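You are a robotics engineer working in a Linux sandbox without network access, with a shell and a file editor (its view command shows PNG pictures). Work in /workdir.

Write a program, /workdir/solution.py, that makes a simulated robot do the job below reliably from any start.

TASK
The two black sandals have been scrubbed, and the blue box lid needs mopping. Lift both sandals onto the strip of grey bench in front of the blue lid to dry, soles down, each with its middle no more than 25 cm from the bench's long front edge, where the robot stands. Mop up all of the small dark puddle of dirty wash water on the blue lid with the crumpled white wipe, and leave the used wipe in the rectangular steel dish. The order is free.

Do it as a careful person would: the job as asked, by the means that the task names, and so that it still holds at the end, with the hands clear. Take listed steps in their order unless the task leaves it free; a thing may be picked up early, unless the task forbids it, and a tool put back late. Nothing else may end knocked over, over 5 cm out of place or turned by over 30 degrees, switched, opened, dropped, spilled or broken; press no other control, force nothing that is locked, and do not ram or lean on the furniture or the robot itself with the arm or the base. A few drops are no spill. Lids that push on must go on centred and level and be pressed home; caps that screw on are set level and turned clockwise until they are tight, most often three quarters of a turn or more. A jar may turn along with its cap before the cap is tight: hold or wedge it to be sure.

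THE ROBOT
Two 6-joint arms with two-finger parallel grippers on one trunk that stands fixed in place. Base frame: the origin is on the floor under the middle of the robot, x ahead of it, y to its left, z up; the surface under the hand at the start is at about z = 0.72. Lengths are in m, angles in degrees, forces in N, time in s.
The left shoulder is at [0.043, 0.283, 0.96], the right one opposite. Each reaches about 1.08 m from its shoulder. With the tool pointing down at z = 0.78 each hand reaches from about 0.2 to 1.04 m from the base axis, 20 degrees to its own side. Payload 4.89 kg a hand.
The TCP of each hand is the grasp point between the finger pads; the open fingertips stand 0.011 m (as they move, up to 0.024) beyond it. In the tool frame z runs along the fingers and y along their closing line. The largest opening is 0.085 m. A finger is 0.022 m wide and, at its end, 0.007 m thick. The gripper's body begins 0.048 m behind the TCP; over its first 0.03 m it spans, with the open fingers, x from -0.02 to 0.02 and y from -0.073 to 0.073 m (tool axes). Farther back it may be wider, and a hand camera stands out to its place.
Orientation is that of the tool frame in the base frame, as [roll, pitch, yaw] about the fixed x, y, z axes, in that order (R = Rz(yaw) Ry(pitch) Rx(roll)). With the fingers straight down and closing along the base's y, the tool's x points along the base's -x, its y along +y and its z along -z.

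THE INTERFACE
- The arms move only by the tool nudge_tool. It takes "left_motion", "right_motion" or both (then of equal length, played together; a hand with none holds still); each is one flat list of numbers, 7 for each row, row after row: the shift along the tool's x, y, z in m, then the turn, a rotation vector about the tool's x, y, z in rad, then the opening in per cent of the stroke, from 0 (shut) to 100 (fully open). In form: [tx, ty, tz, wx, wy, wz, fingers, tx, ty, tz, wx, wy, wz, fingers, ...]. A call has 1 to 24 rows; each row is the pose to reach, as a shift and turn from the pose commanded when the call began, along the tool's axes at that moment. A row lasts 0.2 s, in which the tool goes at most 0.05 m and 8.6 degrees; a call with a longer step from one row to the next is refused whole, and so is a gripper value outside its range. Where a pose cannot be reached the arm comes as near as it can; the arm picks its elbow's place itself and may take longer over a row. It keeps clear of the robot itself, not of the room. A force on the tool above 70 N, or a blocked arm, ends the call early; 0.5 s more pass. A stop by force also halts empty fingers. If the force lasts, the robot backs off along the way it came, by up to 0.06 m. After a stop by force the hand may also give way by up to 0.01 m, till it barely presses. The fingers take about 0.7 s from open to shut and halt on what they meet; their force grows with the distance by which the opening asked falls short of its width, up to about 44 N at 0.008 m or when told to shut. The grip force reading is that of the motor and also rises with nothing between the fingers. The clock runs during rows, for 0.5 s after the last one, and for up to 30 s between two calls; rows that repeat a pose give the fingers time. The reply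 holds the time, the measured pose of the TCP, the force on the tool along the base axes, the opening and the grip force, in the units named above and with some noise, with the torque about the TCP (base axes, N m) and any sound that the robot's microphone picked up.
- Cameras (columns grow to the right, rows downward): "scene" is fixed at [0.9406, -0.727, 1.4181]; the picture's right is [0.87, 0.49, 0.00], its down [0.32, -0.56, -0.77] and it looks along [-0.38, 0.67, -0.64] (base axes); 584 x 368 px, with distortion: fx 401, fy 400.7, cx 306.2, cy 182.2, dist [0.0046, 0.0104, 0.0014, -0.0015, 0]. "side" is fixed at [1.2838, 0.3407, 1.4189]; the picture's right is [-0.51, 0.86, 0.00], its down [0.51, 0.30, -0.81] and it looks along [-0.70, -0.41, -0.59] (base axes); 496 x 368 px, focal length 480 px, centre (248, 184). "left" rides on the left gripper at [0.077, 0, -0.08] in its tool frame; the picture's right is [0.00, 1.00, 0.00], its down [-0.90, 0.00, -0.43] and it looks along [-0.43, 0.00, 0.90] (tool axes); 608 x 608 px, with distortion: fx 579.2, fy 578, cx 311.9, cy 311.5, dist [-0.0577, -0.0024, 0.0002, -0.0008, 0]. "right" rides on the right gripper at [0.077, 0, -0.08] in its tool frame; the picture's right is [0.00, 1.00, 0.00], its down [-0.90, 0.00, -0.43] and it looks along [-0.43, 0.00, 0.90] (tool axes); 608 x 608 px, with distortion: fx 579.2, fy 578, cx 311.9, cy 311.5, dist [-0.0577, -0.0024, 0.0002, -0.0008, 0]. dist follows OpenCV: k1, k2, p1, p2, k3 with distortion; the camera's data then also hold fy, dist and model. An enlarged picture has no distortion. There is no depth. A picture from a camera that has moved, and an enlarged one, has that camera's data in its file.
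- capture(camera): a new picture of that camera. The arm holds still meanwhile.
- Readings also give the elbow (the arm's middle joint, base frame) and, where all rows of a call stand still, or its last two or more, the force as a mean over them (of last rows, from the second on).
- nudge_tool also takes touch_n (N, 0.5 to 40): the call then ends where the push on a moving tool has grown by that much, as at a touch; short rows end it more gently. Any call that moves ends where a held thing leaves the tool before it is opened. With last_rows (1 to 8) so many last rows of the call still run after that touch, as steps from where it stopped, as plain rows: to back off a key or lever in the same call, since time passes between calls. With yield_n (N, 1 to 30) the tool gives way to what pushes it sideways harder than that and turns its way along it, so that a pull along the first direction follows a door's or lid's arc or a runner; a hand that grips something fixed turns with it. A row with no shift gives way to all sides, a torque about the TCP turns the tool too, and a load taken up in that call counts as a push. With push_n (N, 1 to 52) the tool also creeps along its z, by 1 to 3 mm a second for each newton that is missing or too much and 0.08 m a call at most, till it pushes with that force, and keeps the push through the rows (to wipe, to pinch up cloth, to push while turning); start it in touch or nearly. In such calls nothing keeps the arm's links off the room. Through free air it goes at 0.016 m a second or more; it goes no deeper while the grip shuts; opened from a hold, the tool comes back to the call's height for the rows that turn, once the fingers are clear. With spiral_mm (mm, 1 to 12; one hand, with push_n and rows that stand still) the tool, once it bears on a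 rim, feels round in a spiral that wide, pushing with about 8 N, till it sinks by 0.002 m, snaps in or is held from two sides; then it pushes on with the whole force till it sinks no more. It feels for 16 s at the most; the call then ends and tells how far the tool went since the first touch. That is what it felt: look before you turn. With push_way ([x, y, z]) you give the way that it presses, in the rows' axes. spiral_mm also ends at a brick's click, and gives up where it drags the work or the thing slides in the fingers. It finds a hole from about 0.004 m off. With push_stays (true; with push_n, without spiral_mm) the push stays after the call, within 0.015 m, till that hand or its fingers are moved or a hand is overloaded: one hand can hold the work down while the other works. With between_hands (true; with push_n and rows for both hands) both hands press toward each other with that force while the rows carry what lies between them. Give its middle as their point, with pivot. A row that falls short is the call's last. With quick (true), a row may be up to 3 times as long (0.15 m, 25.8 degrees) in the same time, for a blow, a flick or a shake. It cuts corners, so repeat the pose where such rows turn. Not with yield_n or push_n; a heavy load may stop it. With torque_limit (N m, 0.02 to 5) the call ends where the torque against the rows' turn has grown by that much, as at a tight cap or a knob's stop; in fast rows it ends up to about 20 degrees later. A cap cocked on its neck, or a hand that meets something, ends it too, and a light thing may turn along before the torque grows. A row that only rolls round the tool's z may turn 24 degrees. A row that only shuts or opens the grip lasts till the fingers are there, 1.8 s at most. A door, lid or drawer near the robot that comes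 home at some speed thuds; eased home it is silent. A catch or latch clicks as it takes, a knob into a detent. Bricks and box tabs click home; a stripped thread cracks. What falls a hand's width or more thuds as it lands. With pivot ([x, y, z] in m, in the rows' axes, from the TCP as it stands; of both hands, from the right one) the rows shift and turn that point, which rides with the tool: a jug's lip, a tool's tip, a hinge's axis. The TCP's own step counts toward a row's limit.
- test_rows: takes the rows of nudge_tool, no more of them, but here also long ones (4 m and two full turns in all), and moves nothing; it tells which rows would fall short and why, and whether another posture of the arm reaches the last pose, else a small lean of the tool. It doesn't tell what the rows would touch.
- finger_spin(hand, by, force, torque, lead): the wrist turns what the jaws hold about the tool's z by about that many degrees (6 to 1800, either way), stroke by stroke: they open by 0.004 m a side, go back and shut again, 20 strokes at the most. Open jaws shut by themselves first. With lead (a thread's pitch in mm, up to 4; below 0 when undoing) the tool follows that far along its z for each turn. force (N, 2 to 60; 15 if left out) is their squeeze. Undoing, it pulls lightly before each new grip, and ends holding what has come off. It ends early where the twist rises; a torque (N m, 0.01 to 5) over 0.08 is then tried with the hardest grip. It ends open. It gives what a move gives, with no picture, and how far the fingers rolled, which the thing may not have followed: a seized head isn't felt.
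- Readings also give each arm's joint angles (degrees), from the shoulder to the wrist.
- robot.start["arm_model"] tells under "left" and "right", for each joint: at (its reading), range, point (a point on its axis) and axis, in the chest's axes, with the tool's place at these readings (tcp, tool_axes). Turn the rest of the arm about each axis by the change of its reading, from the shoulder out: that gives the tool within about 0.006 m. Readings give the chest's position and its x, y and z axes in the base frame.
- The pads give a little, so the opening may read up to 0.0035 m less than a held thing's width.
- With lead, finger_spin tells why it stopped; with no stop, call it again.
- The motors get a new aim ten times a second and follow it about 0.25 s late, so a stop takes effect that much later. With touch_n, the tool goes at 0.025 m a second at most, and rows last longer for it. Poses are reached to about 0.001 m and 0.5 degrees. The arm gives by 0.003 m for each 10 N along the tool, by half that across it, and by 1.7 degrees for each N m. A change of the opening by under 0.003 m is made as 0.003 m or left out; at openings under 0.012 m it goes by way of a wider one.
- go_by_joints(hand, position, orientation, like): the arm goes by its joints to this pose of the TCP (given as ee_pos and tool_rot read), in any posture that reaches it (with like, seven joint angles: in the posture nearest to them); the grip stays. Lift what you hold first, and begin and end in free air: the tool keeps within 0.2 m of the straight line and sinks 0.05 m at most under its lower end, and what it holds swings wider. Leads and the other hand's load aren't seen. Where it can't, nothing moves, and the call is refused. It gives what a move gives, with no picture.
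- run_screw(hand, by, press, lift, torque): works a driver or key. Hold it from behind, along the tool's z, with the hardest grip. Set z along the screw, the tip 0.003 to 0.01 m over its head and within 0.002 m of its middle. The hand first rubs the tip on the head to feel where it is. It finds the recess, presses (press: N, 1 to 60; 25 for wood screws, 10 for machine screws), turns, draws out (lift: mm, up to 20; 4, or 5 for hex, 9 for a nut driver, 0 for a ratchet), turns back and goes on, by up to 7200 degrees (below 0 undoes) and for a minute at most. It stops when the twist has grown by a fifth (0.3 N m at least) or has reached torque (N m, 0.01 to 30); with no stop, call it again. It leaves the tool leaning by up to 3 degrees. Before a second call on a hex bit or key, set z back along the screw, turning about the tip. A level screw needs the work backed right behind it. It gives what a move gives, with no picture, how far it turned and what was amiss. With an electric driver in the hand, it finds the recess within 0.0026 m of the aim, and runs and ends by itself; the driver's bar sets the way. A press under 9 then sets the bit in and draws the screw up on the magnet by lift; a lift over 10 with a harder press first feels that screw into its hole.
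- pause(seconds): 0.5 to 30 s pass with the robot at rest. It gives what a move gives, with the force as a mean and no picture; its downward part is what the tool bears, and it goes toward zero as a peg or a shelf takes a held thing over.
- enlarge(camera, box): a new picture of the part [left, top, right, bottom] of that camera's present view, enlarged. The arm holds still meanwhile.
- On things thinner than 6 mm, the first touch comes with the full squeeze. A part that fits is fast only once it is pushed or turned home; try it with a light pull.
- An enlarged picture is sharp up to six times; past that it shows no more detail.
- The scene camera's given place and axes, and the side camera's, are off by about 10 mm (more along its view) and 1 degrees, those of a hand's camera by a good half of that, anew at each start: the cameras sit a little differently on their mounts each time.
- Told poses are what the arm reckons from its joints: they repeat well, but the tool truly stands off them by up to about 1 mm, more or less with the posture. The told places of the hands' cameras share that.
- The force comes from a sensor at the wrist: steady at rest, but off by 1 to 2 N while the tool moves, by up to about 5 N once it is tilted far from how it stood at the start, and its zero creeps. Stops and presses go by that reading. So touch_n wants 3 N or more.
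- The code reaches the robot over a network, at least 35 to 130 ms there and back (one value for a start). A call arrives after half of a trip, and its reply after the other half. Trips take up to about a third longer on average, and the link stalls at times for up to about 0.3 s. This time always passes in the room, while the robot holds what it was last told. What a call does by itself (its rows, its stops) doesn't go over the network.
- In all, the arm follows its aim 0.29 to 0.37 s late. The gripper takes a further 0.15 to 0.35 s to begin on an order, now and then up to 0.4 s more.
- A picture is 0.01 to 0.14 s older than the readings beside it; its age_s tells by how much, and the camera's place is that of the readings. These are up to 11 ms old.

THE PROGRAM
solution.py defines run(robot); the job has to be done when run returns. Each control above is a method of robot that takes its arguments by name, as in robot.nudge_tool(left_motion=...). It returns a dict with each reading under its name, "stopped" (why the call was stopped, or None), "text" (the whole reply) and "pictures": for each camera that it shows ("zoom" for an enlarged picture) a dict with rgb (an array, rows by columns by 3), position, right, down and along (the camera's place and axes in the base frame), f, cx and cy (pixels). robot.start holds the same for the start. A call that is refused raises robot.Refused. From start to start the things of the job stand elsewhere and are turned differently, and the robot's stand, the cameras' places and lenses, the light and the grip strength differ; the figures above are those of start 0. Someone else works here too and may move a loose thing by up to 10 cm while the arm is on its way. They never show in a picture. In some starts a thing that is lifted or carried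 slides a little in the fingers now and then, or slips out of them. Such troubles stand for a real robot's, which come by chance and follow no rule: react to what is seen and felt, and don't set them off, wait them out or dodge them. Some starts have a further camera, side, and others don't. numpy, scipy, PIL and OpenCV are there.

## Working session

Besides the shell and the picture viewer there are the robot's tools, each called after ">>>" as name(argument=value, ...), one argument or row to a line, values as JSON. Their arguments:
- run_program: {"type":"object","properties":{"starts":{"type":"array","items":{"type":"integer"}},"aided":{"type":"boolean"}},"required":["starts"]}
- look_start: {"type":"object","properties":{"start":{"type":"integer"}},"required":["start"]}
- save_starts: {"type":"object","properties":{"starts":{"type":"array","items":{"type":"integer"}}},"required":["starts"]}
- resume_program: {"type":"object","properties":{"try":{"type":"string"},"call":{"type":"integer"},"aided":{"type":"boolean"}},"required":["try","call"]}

Start 0 reads:
clock: 0.0
left_ee_pos: [0.6527, 0.2107, 1.0369]
left_tool_rot: [-180.0, 0.0, 180.0]
left_wrist_force: [0.0, 0.0, 0.0]
left_ft_torque: [0.0, 0.0, 0.0]
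left_gripper_width: 0.0852
left_finger_force: 0.1
left_joint angles: [7.1, 18.0, 0.0, 84.5, 102.6, 90.0, 7.2]
left_elbow: [0.1899, 0.3971, 1.3642]
right_ee_pos: [0.5642, -0.233, 1.0176]
right_tool_rot: [180.0, 0.0, -180.0]
right_wrist_force: [0.0, 0.0, 0.0]
right_ft_torque: [0.0, 0.0, 0.0]
right_gripper_width: 0.0852
right_finger_force: 0.0
right_joint angles: [5.9, 6.5, 0.0, 101.7, 108.2, 90.0, 5.9]
right_elbow: [0.1071, -0.408, 1.382]
chest position: [-0.0002, 0.0002, 0.9602]
chest axes: [[1.0, -0.0002, 0.0], [0.0002, 1.0, 0.0], [0.0, 0.0, 1.0]]
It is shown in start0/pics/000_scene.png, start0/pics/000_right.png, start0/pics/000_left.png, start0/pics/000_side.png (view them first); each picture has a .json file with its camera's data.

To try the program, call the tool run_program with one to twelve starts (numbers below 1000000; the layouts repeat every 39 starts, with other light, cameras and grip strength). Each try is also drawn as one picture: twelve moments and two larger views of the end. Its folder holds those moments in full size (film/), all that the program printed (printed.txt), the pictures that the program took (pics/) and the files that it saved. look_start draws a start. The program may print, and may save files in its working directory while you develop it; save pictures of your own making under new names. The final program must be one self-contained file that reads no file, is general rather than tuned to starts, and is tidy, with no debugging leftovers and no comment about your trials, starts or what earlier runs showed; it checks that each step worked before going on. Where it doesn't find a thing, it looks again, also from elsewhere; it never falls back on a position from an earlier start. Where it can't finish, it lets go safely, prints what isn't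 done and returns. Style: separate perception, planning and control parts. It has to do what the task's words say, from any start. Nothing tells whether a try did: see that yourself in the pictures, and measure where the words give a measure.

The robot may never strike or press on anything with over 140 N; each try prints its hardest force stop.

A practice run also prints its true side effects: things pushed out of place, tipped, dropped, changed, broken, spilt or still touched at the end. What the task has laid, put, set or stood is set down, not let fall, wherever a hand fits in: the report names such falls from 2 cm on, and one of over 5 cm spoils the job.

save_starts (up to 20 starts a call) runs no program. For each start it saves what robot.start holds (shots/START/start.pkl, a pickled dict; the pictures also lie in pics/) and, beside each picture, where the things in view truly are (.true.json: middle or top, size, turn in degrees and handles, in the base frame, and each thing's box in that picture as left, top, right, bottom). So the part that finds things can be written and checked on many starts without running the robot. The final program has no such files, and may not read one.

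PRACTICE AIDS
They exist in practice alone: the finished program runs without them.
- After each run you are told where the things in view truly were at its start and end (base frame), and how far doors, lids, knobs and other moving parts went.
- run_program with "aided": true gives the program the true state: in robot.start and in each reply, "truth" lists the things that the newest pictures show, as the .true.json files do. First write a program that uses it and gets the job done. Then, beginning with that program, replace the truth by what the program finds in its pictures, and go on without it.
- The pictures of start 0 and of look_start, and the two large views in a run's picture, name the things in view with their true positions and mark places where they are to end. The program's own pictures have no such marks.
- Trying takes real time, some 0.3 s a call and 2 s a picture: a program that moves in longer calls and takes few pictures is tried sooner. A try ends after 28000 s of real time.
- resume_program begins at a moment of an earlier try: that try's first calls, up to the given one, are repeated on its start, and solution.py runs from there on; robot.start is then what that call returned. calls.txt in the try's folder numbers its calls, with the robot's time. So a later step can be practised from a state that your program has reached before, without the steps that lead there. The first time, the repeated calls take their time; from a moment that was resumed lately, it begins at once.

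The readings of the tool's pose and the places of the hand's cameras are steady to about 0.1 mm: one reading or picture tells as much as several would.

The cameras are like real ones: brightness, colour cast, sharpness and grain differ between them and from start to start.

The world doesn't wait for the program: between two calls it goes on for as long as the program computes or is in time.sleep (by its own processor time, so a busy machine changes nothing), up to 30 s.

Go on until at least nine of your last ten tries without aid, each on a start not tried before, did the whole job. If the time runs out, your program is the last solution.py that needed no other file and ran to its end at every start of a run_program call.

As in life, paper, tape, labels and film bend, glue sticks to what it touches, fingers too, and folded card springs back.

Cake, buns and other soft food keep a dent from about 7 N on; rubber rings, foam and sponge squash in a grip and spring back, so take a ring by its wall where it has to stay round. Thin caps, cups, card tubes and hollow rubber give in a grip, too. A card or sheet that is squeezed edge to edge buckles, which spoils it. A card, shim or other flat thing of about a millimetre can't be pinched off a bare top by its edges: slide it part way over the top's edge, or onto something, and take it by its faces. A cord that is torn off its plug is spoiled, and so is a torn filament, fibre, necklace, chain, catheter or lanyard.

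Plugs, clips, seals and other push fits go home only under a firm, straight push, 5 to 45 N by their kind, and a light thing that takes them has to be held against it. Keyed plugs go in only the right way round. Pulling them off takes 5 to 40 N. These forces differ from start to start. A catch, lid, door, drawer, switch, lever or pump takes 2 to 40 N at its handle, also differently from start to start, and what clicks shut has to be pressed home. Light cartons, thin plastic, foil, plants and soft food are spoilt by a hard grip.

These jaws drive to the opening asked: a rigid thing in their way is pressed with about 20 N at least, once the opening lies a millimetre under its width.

```bash
cd /workdir; ls -laR . | head -60; nproc; free -g; python3 -c "import numpy, scipy, cv2, PIL; print(numpy.__version__, scipy.__version__, cv2.__version__, PIL.__version__)"; python3 --version; pip list 2>/dev/null
```

```text
.:
total 16
drwxr-xr-x  4 agent agent 4096 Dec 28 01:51 .
drwxr-xr-x 22 root  root  4096 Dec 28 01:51 ..
drwxr-xr-x  2 agent agent 4096 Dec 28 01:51 pics
drwxr-xr-x  3 agent agent 4096 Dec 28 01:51 start0

./pics:
total 8
drwxr-xr-x 2 agent agent 4096 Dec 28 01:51 .
drwxr-xr-x 4 agent agent 4096 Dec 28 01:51 ..

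./start0:
total 12
drwxr-xr-x 3 agent agent 4096 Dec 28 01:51 .
drwxr-xr-x 4 agent agent 4096 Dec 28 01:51 ..
drwxr-xr-x 2 agent agent 4096 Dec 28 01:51 pics

./start0/pics:
total 1504
drwxr-xr-x 2 agent agent   4096 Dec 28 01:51 .
drwxr-xr-x 3 agent agent   4096 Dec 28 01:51 ..
-rw-r--r-- 1 agent agent    276 Jan  1  1970 000_left.json
-rw-r--r-- 1 agent agent 455518 Jan  1  1970 000_left.png
-rw-r--r-- 1 agent agent    276 Jan  1  1970 000_right.json
-rw-r--r-- 1 agent agent 447484 Jan  1  1970 000_right.png
-rw-r--r-- 1 agent agent    274 Jan  1  1970 000_scene.json
-rw-r--r-- 1 agent agent 323883 Jan  1  1970 000_scene.png
-rw-r--r-- 1 agent agent    195 Jan  1  1970 000_side.json
-rw-r--r-- 1 agent agent 274751 Jan  1  1970 000_side.png
2
               total        used        free      shared  buff/cache   available
Mem:               3           0           3           0           0           3
Swap:              0           0           0
2.3.5 1.16.1 4.12.0 12.3.0
Python 3.13.15
```

View /workdir/start0/pics/000_scene.png

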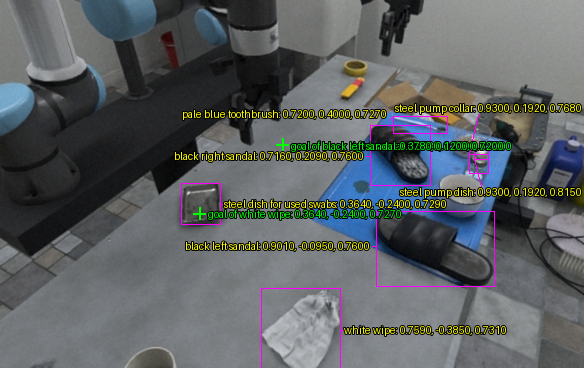

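View /workdir/start0/pics/000_side.png

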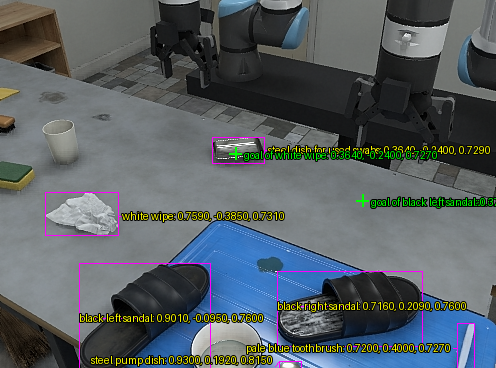

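View /workdir/start0/pics/000_left.png

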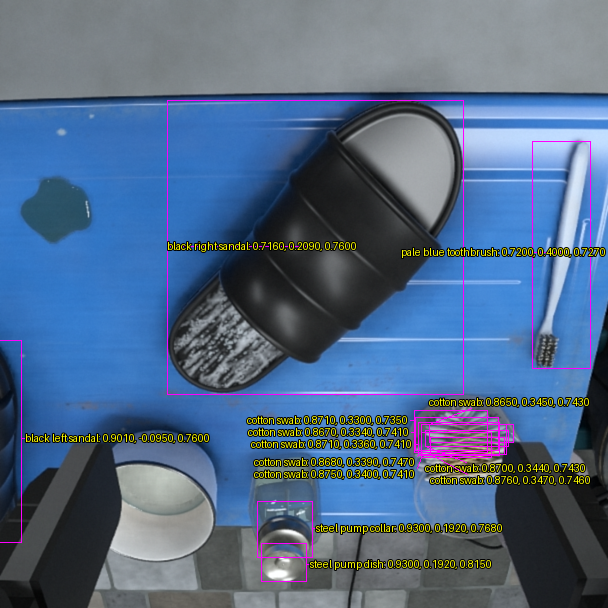

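View /workdir/start0/pics/000_right.png

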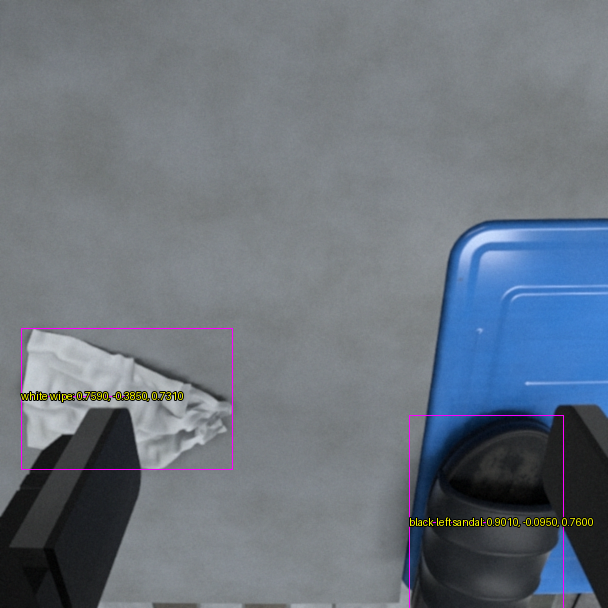

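>>> save_starts(
  starts=[0,1,2,3,4,5,6,7,8,9,10,11,12,13,14,15,16,17,18,19],
)

```text
shots/0: start.pkl, pics/000_scene.true.json, pics/000_right.true.json, pics/000_left.true.json, pics/000_side.true.json
shots/1: start.pkl, pics/000_scene.true.json, pics/000_right.true.json, pics/000_left.true.json, pics/000_side.true.json
shots/2: start.pkl, pics/000_scene.true.json, pics/000_right.true.json, pics/000_left.true.json, pics/000_side.true.json
shots/3: start.pkl, pics/000_scene.true.json, pics/000_right.true.json, pics/000_left.true.json, pics/000_side.true.json
shots/4: start.pkl, pics/000_scene.true.json, pics/000_right.true.json, pics/000_left.true.json, pics/000_side.true.json
shots/5: start.pkl, pics/000_scene.true.json, pics/000_right.true.json, pics/000_left.true.json, pics/000_side.true.json
shots/6: start.pkl, pics/000_scene.true.json, pics/000_right.true.json, pics/000_left.true.json, pics/000_side.true.json
shots/7: start.pkl, pics/000_scene.true.json, pics/000_right.true.json, pics/000_left.true.json, pics/000_side.true.json
shots/8: start.pkl, pics/000_scene.true.json, pics/000_right.true.json, pics/000_left.true.json, pics/000_side.true.json
shots/9: start.pkl, pics/000_scene.true.json, pics/000_right.true.json, pics/000_left.true.json, pics/000_side.true.json
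shots/10: start.pkl, pics/000_scene.true.json, pics/000_right.true.json, pics/000_left.true.json, pics/000_side.true.json
shots/11: start.pkl, pics/000_scene.true.json, pics/000_right.true.json, pics/000_left.true.json, pics/000_side.true.json
shots/12: start.pkl, pics/000_scene.true.json, pics/000_right.true.json, pics/000_left.true.json, pics/000_side.true.json
shots/13: start.pkl, pics/000_scene.true.json, pics/000_right.true.json, pics/000_left.true.json, pics/000_side.true.json
shots/14: start.pkl, pics/000_scene.true.json, pics/000_right.true.json, pics/000_left.true.json, pics/000_side.true.json
shots/15: start.pkl, pics/000_scene.true.json, pics/000_right.true.json, pics/000_left.true.json, pics/000_side.true.json
shots/16: start.pkl, pics/000_scene.true.json, pics/000_right.true.json, pics/000_left.true.json, pics/000_side.true.json
shots/17: start.pkl, pics/000_scene.true.json, pics/000_right.true.json, pics/000_left.true.json, pics/000_side.true.json
shots/18: start.pkl, pics/000_scene.true.json, pics/000_right.true.json, pics/000_left.true.json, pics/000_side.true.json
shots/19: start.pkl, pics/000_scene.true.json, pics/000_right.true.json, pics/000_left.true.json, pics/000_side.true.json
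```

```bash
cd /workdir; cat start0/pics/*.json; echo; ls -R shots | head -50
```

```text
{"position": [0.5762, 0.2104, 1.1168], "right": [-0.0015, 1.0, -0.0001], "down": [0.9028, 0.0015, 0.4301], "along": [0.4301, 0.0005, -0.9028], "f": 579.2, "cx": 311.9, "cy": 311.5, "fy": 578.0, "dist": [-0.0577, -0.0024, 0.0002, -0.0008, 0], "model": "radial", "age_s": 0.034}{"position": [0.4874, -0.233, 1.0975], "right": [-0.0014, 1.0, -0.0001], "down": [0.9027, 0.0012, 0.4303], "along": [0.4303, 0.0005, -0.9027], "f": 579.2, "cx": 311.9, "cy": 311.5, "fy": 578.0, "dist": [-0.0577, -0.0024, 0.0002, -0.0008, 0], "model": "radial", "age_s": 0.051}{"position": [0.9406, -0.727, 1.4181], "right": [0.8704, 0.4923, 0.0], "down": [0.3154, -0.5576, -0.7678], "along": [-0.378, 0.6683, -0.6406], "f": 401.0, "cx": 306.2, "cy": 182.2, "fy": 400.7, "dist": [0.0046, 0.0104, 0.0014, -0.0015, 0], "model": "radial", "age_s": 0.074}{"position": [1.2838, 0.3407, 1.4189], "right": [-0.5085, 0.8611, 0.0], "down": [0.507, 0.2994, -0.8083], "along": [-0.696, -0.411, -0.5888], "f": 480.3, "cx": 248.0, "cy": 184.0, "age_s": 0.111}
shots:
0
1
10
11
12
13
14
15
16
17
18
19
2
3
4
5
6
7
8
9

shots/0:
pics
start.pkl

shots/0/pics:
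000_left.json
000_left.png
000_left.true.json
000_right.json
000_right.png
000_right.true.json
000_scene.json
000_scene.png
000_scene.true.json
000_side.json
000_side.png
000_side.true.json

shots/1:
pics
start.pkl

shots/1/pics:
000_left.json
000_left.png
000_left.true.json
000_right.json
000_right.png
```

```bash
cd /workdir; for c in scene left right side; do echo $c; cat shots/0/pics/000_$c.true.json; echo; done; python3 -c "
import pickle
s=pickle.load(open('shots/0/start.pkl','rb'))
for k,v in s.items():
    if k=='pictures':
        for c,p in v.items(): print(c,{a:(b.shape if a=='rgb' else b) for a,b in p.items()})
    else: print(k,repr(v))
"
```

```text
scene
{"time_s": 0.0, "things": [{"name": "black right sandal", "centre": [0.716, 0.209, 0.76], "size": [0.27, 0.108, 0.079], "yaw": 136.0, "tilt": 0, "foot_top_z": [0.72, 0.799], "box": [370, 125, 430, 185]}, {"name": "bench front", "top": [0.378, 0.12, 0.72], "size": [1.28, 0.26], "yaw": -90.0}, {"name": "black left sandal", "centre": [0.901, -0.095, 0.76], "size": [0.27, 0.108, 0.079], "yaw": 173.0, "tilt": 0, "foot_top_z": [0.72, 0.799], "box": [376, 211, 494, 286]}, {"name": "white wipe", "centre": [0.759, -0.385, 0.731], "corners": [[0.791, -0.33, 0.724], [0.755, -0.305, 0.727], [0.687, -0.45, 0.722], [0.801, -0.483, 0.72]], "top_z": 0.75, "own_corners": [[0.755, -0.305, 0.727], [0.687, -0.45, 0.722], [0.801, -0.483, 0.72], [0.78, -0.311, 0.725]], "lies_open": 0.61, "box": [261, 288, 340, 377]}, {"name": "steel dish for used swabs", "centre": [0.364, -0.24, 0.729], "size": [0.13, 0.09, 0.018], "yaw": 131.0, "tilt": 0, "foot_top_z": [0.72, 0.738], "box": [181, 183, 220, 224]}, {"name": "steel pump dish", "centre": [0.93, 0.192, 0.815], "handles": [[0.93, 0.192, 0.819]], "moves": "slides", "axis": [0.0, 0.0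, -1.0], "now": -0.0, "shut_open": [0.0, 0.006], "box": [474, 149, 488, 159]}, {"name": "steel pump collar", "centre": [0.93, 0.192, 0.768], "size": [0.043, 0.043, 0.072], "yaw": -81.0, "tilt": 0, "foot_top_z": [0.732, 0.804], "box": [469, 154, 488, 173]}, {"name": "pale blue toothbrush", "centre": [0.72, 0.4, 0.727], "size": [0.177, 0.012, 0.015], "yaw": 0.0, "tilt": 0, "foot_top_z": [0.72, 0.735], "box": [393, 116, 447, 133]}, {"name": "cotton swab", "centre": [0.868, 0.339, 0.747], "size": [0.073, 0.005, 0.005], "yaw": -74.0, "tilt": 101, "foot_top_z": [0.74, 0.754]}, {"name": "cotton swab", "centre": [0.867, 0.334, 0.741], "size": [0.073, 0.005, 0.005], "yaw": -66.0, "tilt": 4, "foot_top_z": [0.737, 0.744]}, {"name": "cotton swab", "centre": [0.865, 0.345, 0.743], "size": [0.073, 0.005, 0.005], "yaw": -99.0, "tilt": 7, "foot_top_z": [0.739, 0.747]}, {"name": "cotton swab", "centre": [0.87, 0.344, 0.743], "size": [0.073, 0.005, 0.005], "yaw": -99.0, "tilt": 6, "foot_top_z": [0.74, 0.747]}, {"name": "cotton swab", "centre": [0.871, 0.336, 0.741], "size": [0.073, 0.005, 0.005], "yaw": -66.0, "tilt": 3, "foot_top_z": [0.736, 0.745]}, {"name": "cotton swab", "centre": [0.871, 0.33, 0.735], "size": [0.073, 0.005, 0.005], "yaw": -51.0, "tilt": 3, "foot_top_z": [0.731, 0.739]}, {"name": "cotton swab", "centre": [0.876, 0.347, 0.746], "size": [0.073, 0.005, 0.005], "yaw": -99.0, "tilt": 3, "foot_top_z": [0.742, 0.75]}, {"name": "cotton swab", "centre": [0.875, 0.34, 0.741], "size": [0.073, 0.005, 0.005], "yaw": -66.0, "tilt": 4, "foot_top_z": [0.736, 0.745]}]}
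left
{"time_s": 0.0, "things": [{"name": "black right sandal", "centre": [0.716, 0.209, 0.76], "size": [0.27, 0.108, 0.079], "yaw": 136.0, "tilt": 0, "foot_top_z": [0.72, 0.799], "box": [167, 100, 463, 394]}, {"name": "bench front", "top": [0.378, 0.12, 0.72], "size": [1.28, 0.26], "yaw": -90.0}, {"name": "black left sandal", "centre": [0.901, -0.095, 0.76], "size": [0.27, 0.108, 0.079], "yaw": 173.0, "tilt": 0, "foot_top_z": [0.72, 0.799], "box": [-9, 340, 21, 542]}, {"name": "white wipe", "centre": [0.759, -0.385, 0.731], "corners": [[0.791, -0.33, 0.724], [0.755, -0.305, 0.727], [0.687, -0.45, 0.722], [0.801, -0.483, 0.72]], "top_z": 0.75, "own_corners": [[0.755, -0.305, 0.727], [0.687, -0.45, 0.722], [0.801, -0.483, 0.72], [0.78, -0.311, 0.725]], "lies_open": 0.61}, {"name": "steel dish for used swabs", "centre": [0.364, -0.24, 0.729], "size": [0.13, 0.09, 0.018], "yaw": 131.0, "tilt": 0, "foot_top_z": [0.72, 0.738]}, {"name": "steel pump dish", "centre": [0.93, 0.192, 0.815], "handles": [[0.93, 0.192, 0.819]], "moves": "slides", "axis": [0.0, 0.0, -1.0], "now": -0.0, "shut_open": [0.0, 0.006], "box": [261, 543, 306, 581]}, {"name": "steel pump collar", "centre": [0.93, 0.192, 0.768], "size": [0.043, 0.043, 0.072], "yaw": -81.0, "tilt": 0, "foot_top_z": [0.732, 0.804], "box": [257, 501, 312, 557]}, {"name": "pale blue toothbrush", "centre": [0.72, 0.4, 0.727], "size": [0.177, 0.012, 0.015], "yaw": 0.0, "tilt": 0, "foot_top_z": [0.72, 0.735], "box": [532, 141, 590, 368]}, {"name": "cotton swab", "centre": [0.868, 0.339, 0.747], "size": [0.073, 0.005, 0.005], "yaw": -74.0, "tilt": 101, "foot_top_z": [0.74, 0.754], "box": [421, 424, 506, 454]}, {"name": "cotton swab", "centre": [0.867, 0.334, 0.741], "size": [0.073, 0.005, 0.005], "yaw": -66.0, "tilt": 4, "foot_top_z":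 [0.737, 0.744], "box": [415, 417, 498, 450]}, {"name": "cotton swab", "centre": [0.865, 0.345, 0.743], "size": [0.073, 0.005, 0.005], "yaw": -99.0, "tilt": 7, "foot_top_z": [0.739, 0.747], "box": [429, 424, 513, 442]}, {"name": "cotton swab", "centre": [0.87, 0.344, 0.743], "size": [0.073, 0.005, 0.005], "yaw": -99.0, "tilt": 6, "foot_top_z": [0.74, 0.747], "box": [425, 430, 508, 446]}, {"name": "cotton swab", "centre": [0.871, 0.336, 0.741], "size": [0.073, 0.005, 0.005], "yaw": -66.0, "tilt": 3, "foot_top_z": [0.736, 0.745], "box": [418, 422, 499, 455]}, {"name": "cotton swab", "centre": [0.871, 0.33, 0.735], "size": [0.073, 0.005, 0.005], "yaw": -51.0, "tilt": 3, "foot_top_z": [0.731, 0.739], "box": [414, 410, 487, 452]}, {"name": "cotton swab", "centre": [0.876, 0.347, 0.746], "size": [0.073, 0.005, 0.005], "yaw": -99.0, "tilt": 3, "foot_top_z": [0.742, 0.75], "box": [430, 437, 504, 454]}, {"name": "cotton swab", "centre": [0.875, 0.34, 0.741], "size": [0.073, 0.005, 0.005], "yaw": -66.0, "tilt": 4, "foot_top_z": [0.736, 0.745], "box": [421, 432, 491, 457]}]}
right
{"time_s": 0.0, "things": [{"name": "black right sandal", "centre": [0.716, 0.209, 0.76], "size": [0.27, 0.108, 0.079], "yaw": 136.0, "tilt": 0, "foot_top_z": [0.72, 0.799]}, {"name": "bench front", "top": [0.378, 0.12, 0.72], "size": [1.28, 0.26], "yaw": -90.0}, {"name": "black left sandal", "centre": [0.901, -0.095, 0.76], "size": [0.27, 0.108, 0.079], "yaw": 173.0, "tilt": 0, "foot_top_z": [0.72, 0.799], "box": [409, 415, 563, 631]}, {"name": "white wipe", "centre": [0.759, -0.385, 0.731], "corners": [[0.791, -0.33, 0.724], [0.755, -0.305, 0.727], [0.687, -0.45, 0.722], [0.801, -0.483, 0.72]], "top_z": 0.75, "own_corners": [[0.755, -0.305, 0.727], [0.687, -0.45, 0.722], [0.801, -0.483, 0.72], [0.78, -0.311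, 0.725]], "lies_open": 0.61, "box": [21, 328, 232, 469]}, {"name": "steel dish for used swabs", "centre": [0.364, -0.24, 0.729], "size": [0.13, 0.09, 0.018], "yaw": 131.0, "tilt": 0, "foot_top_z": [0.72, 0.738]}, {"name": "steel pump dish", "centre": [0.93, 0.192, 0.815], "handles": [[0.93, 0.192, 0.819]], "moves": "slides", "axis": [0.0, 0.0, -1.0], "now": -0.0, "shut_open": [0.0, 0.006]}, {"name": "steel pump collar", "centre": [0.93, 0.192, 0.768], "size": [0.043, 0.043, 0.072], "yaw": -81.0, "tilt": 0, "foot_top_z": [0.732, 0.804]}, {"name": "pale blue toothbrush", "centre": [0.72, 0.4, 0.727], "size": [0.177, 0.012, 0.015], "yaw": 0.0, "tilt": 0, "foot_top_z": [0.72, 0.735]}, {"name": "cotton swab", "centre": [0.868, 0.339, 0.747], "size": [0.073, 0.005, 0.005], "yaw": -74.0, "tilt": 101, "foot_top_z": [0.74, 0.754]}, {"name": "cotton swab", "centre": [0.867, 0.334, 0.741], "size": [0.073, 0.005, 0.005], "yaw": -66.0, "tilt": 4, "foot_top_z": [0.737, 0.744]}, {"name": "cotton swab", "centre": [0.865, 0.345, 0.743], "size": [0.073, 0.005, 0.005], "yaw": -99.0, "tilt": 7, "foot_top_z": [0.739, 0.747]}, {"name": "cotton swab", "centre": [0.87, 0.344, 0.743], "size": [0.073, 0.005, 0.005], "yaw": -99.0, "tilt": 6, "foot_top_z": [0.74, 0.747]}, {"name": "cotton swab", "centre": [0.871, 0.336, 0.741], "size": [0.073, 0.005, 0.005], "yaw": -66.0, "tilt": 3, "foot_top_z": [0.736, 0.745]}, {"name": "cotton swab", "centre": [0.871, 0.33, 0.735], "size": [0.073, 0.005, 0.005], "yaw": -51.0, "tilt": 3, "foot_top_z": [0.731, 0.739]}, {"name": "cotton swab", "centre": [0.876, 0.347, 0.746], "size": [0.073, 0.005, 0.005], "yaw": -99.0, "tilt": 3, "foot_top_z": [0.742, 0.75]}, {"name": "cotton swab", "centre": [0.875, 0.34, 0.741], "size": [0.073, 0.005, 0.005], "yaw": -66.0, "tilt":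 4, "foot_top_z": [0.736, 0.745]}]}
side
{"time_s": 0.0, "things": [{"name": "black right sandal", "centre": [0.716, 0.209, 0.76], "size": [0.27, 0.108, 0.079], "yaw": 136.0, "tilt": 0, "foot_top_z": [0.72, 0.799], "box": [277, 271, 422, 346]}, {"name": "bench front", "top": [0.378, 0.12, 0.72], "size": [1.28, 0.26], "yaw": -90.0}, {"name": "black left sandal", "centre": [0.901, -0.095, 0.76], "size": [0.27, 0.108, 0.079], "yaw": 173.0, "tilt": 0, "foot_top_z": [0.72, 0.799], "box": [79, 263, 210, 368]}, {"name": "white wipe", "centre": [0.759, -0.385, 0.731], "corners": [[0.791, -0.33, 0.724], [0.755, -0.305, 0.727], [0.687, -0.45, 0.722], [0.801, -0.483, 0.72]], "top_z": 0.75, "own_corners": [[0.755, -0.305, 0.727], [0.687, -0.45, 0.722], [0.801, -0.483, 0.72], [0.78, -0.311, 0.725]], "lies_open": 0.61, "box": [45, 192, 118, 235]}, {"name": "steel dish for used swabs", "centre": [0.364, -0.24, 0.729], "size": [0.13, 0.09, 0.018], "yaw": 131.0, "tilt": 0, "foot_top_z": [0.72, 0.738], "box": [212, 137, 264, 163]}, {"name": "steel pump dish", "centre": [0.93, 0.192, 0.815], "handles": [[0.93, 0.192, 0.819]], "moves": "slides", "axis": [0.0, 0.0, -1.0], "now": -0.0, "shut_open": [0.0, 0.006], "box": [279, 361, 301, 368]}, {"name": "steel pump collar", "centre": [0.93, 0.192, 0.768], "size": [0.043, 0.043, 0.072], "yaw": -81.0, "tilt": 0, "foot_top_z": [0.732, 0.804]}, {"name": "pale blue toothbrush", "centre": [0.72, 0.4, 0.727], "size": [0.177, 0.012, 0.015], "yaw": 0.0, "tilt": 0, "foot_top_z": [0.72, 0.735], "box": [457, 323, 474, 368]}, {"name": "cotton swab", "centre": [0.868, 0.339, 0.747], "size": [0.073, 0.005, 0.005], "yaw": -74.0, "tilt": 101, "foot_top_z": [0.74, 0.754]}, {"name": "cotton swab", "centre": [0.867, 0.334, 0.741], "size": [0.073, 0.005, 0.005], "yaw":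 -66.0, "tilt": 4, "foot_top_z": [0.737, 0.744]}, {"name": "cotton swab", "centre": [0.865, 0.345, 0.743], "size": [0.073, 0.005, 0.005], "yaw": -99.0, "tilt": 7, "foot_top_z": [0.739, 0.747]}, {"name": "cotton swab", "centre": [0.87, 0.344, 0.743], "size": [0.073, 0.005, 0.005], "yaw": -99.0, "tilt": 6, "foot_top_z": [0.74, 0.747]}, {"name": "cotton swab", "centre": [0.871, 0.336, 0.741], "size": [0.073, 0.005, 0.005], "yaw": -66.0, "tilt": 3, "foot_top_z": [0.736, 0.745]}, {"name": "cotton swab", "centre": [0.871, 0.33, 0.735], "size": [0.073, 0.005, 0.005], "yaw": -51.0, "tilt": 3, "foot_top_z": [0.731, 0.739]}, {"name": "cotton swab", "centre": [0.876, 0.347, 0.746], "size": [0.073, 0.005, 0.005], "yaw": -99.0, "tilt": 3, "foot_top_z": [0.742, 0.75]}, {"name": "cotton swab", "centre": [0.875, 0.34, 0.741], "size": [0.073, 0.005, 0.005], "yaw": -66.0, "tilt": 4, "foot_top_z": [0.736, 0.745]}]}
stopped None
text 'clock: 0.0\nleft_ee_pos: [0.6527, 0.2107, 1.0369]\nleft_tool_rot: [-180.0, 0.0, 180.0]\nleft_wrist_force: [0.0, 0.0, 0.0]\nleft_ft_torque: [0.0, 0.0, 0.0]\nleft_gripper_width: 0.0852\nleft_finger_force: 0.1\nleft_joint angles: [7.1, 18.0, 0.0, 84.5, 102.6, 90.0, 7.2]\nleft_elbow: [0.1899, 0.3971, 1.3642]\nright_ee_pos: [0.5642, -0.233, 1.0176]\nright_tool_rot: [180.0, 0.0, -180.0]\nright_wrist_force: [0.0, 0.0, 0.0]\nright_ft_torque: [0.0, 0.0, 0.0]\nright_gripper_width: 0.0852\nright_finger_force: 0.0\nright_joint angles: [5.9, 6.5, 0.0, 101.7, 108.2, 90.0, 5.9]\nright_elbow: [0.1071, -0.408, 1.382]\nchest position: [-0.0002, 0.0002, 0.9602]\nchest axes: [[1.0, -0.0002, 0.0], [0.0002, 1.0, 0.0], [0.0, 0.0, 1.0]]'
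clock 0.0
left_ee_pos [0.6527, 0.2107, 1.0369]
left_tool_rot [-180.0, 0.0, 180.0]
left_wrist_force [0.0, 0.0, 0.0]
left_ft_torque [0.0, 0.0, 0.0]
left_gripper_width 0.0852
left_finger_force 0.1
left_joint angles [7.1, 18.0, 0.0, 84.5, 102.6, 90.0, 7.2]
left_elbow [0.1899, 0.3971, 1.3642]
right_ee_pos [0.5642, -0.233, 1.0176]
right_tool_rot [180.0, 0.0, -180.0]
right_wrist_force [0.0, 0.0, 0.0]
right_ft_torque [0.0, 0.0, 0.0]
right_gripper_width 0.0852
right_finger_force 0.0
right_joint angles [5.9, 6.5, 0.0, 101.7, 108.2, 90.0, 5.9]
right_elbow [0.1071, -0.408, 1.382]
chest position [-0.0002, 0.0002, 0.9602]
chest axes [[1.0, -0.0002, 0.0], [0.0002, 1.0, 0.0], [0.0, 0.0, 1.0]]
scene {'position': array([ 0.9406, -0.727 ,  1.4181]), 'right': array([0.8704, 0.4923, 0.    ]), 'down': array([ 0.3154, -0.5576, -0.7678]), 'along': array([-0.378 ,  0.6683, -0.6406]), 'f': 401.0, 'cx': 306.2, 'cy': 182.2, 'fy': 400.7, 'dist': array([ 0.0046,  0.0104,  0.0014, -0.0015,  0.    ]), 'model': 'radial', 'age_s': 0.074, 'rgb': (368, 584, 3)}
right {'position': array([ 0.4874, -0.233 ,  1.0975]), 'right': array([-1.4e-03,  1.0e+00, -1.0e-04]), 'down': array([0.9027, 0.0012, 0.4303]), 'along': array([ 4.303e-01,  5.000e-04, -9.027e-01]), 'f': 579.2, 'cx': 311.9, 'cy': 311.5, 'fy': 578.0, 'dist': array([-0.0577, -0.0024,  0.0002, -0.0008,  0.    ]), 'model': 'radial', 'age_s': 0.051, 'rgb': (608, 608, 3)}
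left {'position': array([0.5762, 0.2104, 1.1168]), 'right': array([-1.5e-03,  1.0e+00, -1.0e-04]), 'down': array([0.9028, 0.0015, 0.4301]), 'along': array([ 4.301e-01,  5.000e-04, -9.028e-01]), 'f': 579.2, 'cx': 311.9, 'cy': 311.5, 'fy': 578.0, 'dist': array([-0.0577, -0.0024,  0.0002, -0.0008,  0.    ]), 'model': 'radial', 'age_s': 0.034, 'rgb': (608, 608, 3)}
side {'position': array([1.2838, 0.3407, 1.4189]), 'right': array([-0.5085,  0.8611,  0.    ]), 'down': array([ 0.507 ,  0.2994, -0.8083]), 'along': array([-0.696 , -0.411 , -0.5888]), 'f': 480.3, 'cx': 248.0, 'cy': 184.0, 'age_s': 0.111, 'rgb': (368, 496, 3)}
arm_model {'left': {'at': [7.12, 18.02, 0.0, 84.55, 102.57, 89.99, 7.16], 'range': [[-170.0, 170.0], [-95.0, 112.0], [0.0, 0.0], [2.0, 164.0], [-66.0, 273.0], [-170.0, 170.0], [-175.0, 175.0]], 'point': [[0.06, 0.42, 0.0], [0.0429, 0.2831, 0.0], [0.0429, 0.2831, 0.0], [0.1896, 0.3968, 0.4042], [0.5692, 0.3493, 0.3189], [0.5535, 0.2233, 0.3189], [0.6527, 0.2109, 0.2189]], 'axis': [[0.0, 0.0, -1.0], [0.1239, 0.9923, 0.0], [0.0, 0.0, 0.0], [0.1239, 0.9923, 0.0], [-0.1239, -0.9923, 0.0], [0.9923, -0.1239, 0.0], [0.0001, 0.0002, 1.0]], 'slides': [False, False, False, False, False, False, False], 'tcp': [0.6527, 0.2109, 0.0768], 'tool_axes': [[-1.0, -0.0007, 0.0001], [-0.0007, 1.0, -0.0002], [-0.0001, -0.0002, -1.0]]}, 'right': {'at': [5.91, 6.54, 0.0, 101.68, 108.23, 90.01, 5.88], 'range': [[-170.0, 170.0], [-95.0, 112.0], [0.0, 0.0], [2.0, 164.0], [-66.0, 273.0], [-170.0, 170.0], [-175.0, 175.0]], 'point': [[0.06, -0.42, 0.0], [0.0458, -0.2827, 0.0], [0.0458, -0.2827, 0.0], [0.1074, -0.4081, 0.4222], [0.4778, -0.3697, 0.2997], [0.4647, -0.2434, 0.2997], [0.5642, -0.2331, 0.1997]], 'axis': [[0.0, 0.0, 1.0], [-0.103, 0.9947, 0.0], [0.0, 0.0, 0.0], [-0.103, 0.9947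, 0.0], [0.103, -0.9947, 0.0], [-0.9947, -0.103, -0.0002], [0.0002, -0.0002, -1.0]], 'slides': [False, False, False, False, False, False, False], 'tcp': [0.5642, -0.2331, 0.0576], 'tool_axes': [[-1.0, -0.0005, -0.0002], [-0.0005, 1.0, -0.0002], [0.0002, -0.0002, -1.0]]}}
```

>>> save_starts(
  starts=[20,21,22,23,24,25],
)

```text
shots/20: start.pkl, pics/000_scene.true.json, pics/000_right.true.json, pics/000_left.true.json, pics/000_side.true.json
shots/21: start.pkl, pics/000_scene.true.json, pics/000_right.true.json, pics/000_left.true.json, pics/000_side.true.json
shots/22: start.pkl, pics/000_scene.true.json, pics/000_right.true.json, pics/000_left.true.json, pics/000_side.true.json
shots/23: start.pkl, pics/000_scene.true.json, pics/000_right.true.json, pics/000_left.true.json, pics/000_side.true.json
shots/24: start.pkl, pics/000_scene.true.json, pics/000_right.true.json, pics/000_left.true.json, pics/000_side.true.json
shots/25: start.pkl, pics/000_scene.true.json, pics/000_right.true.json, pics/000_left.true.json, pics/000_side.true.json
```

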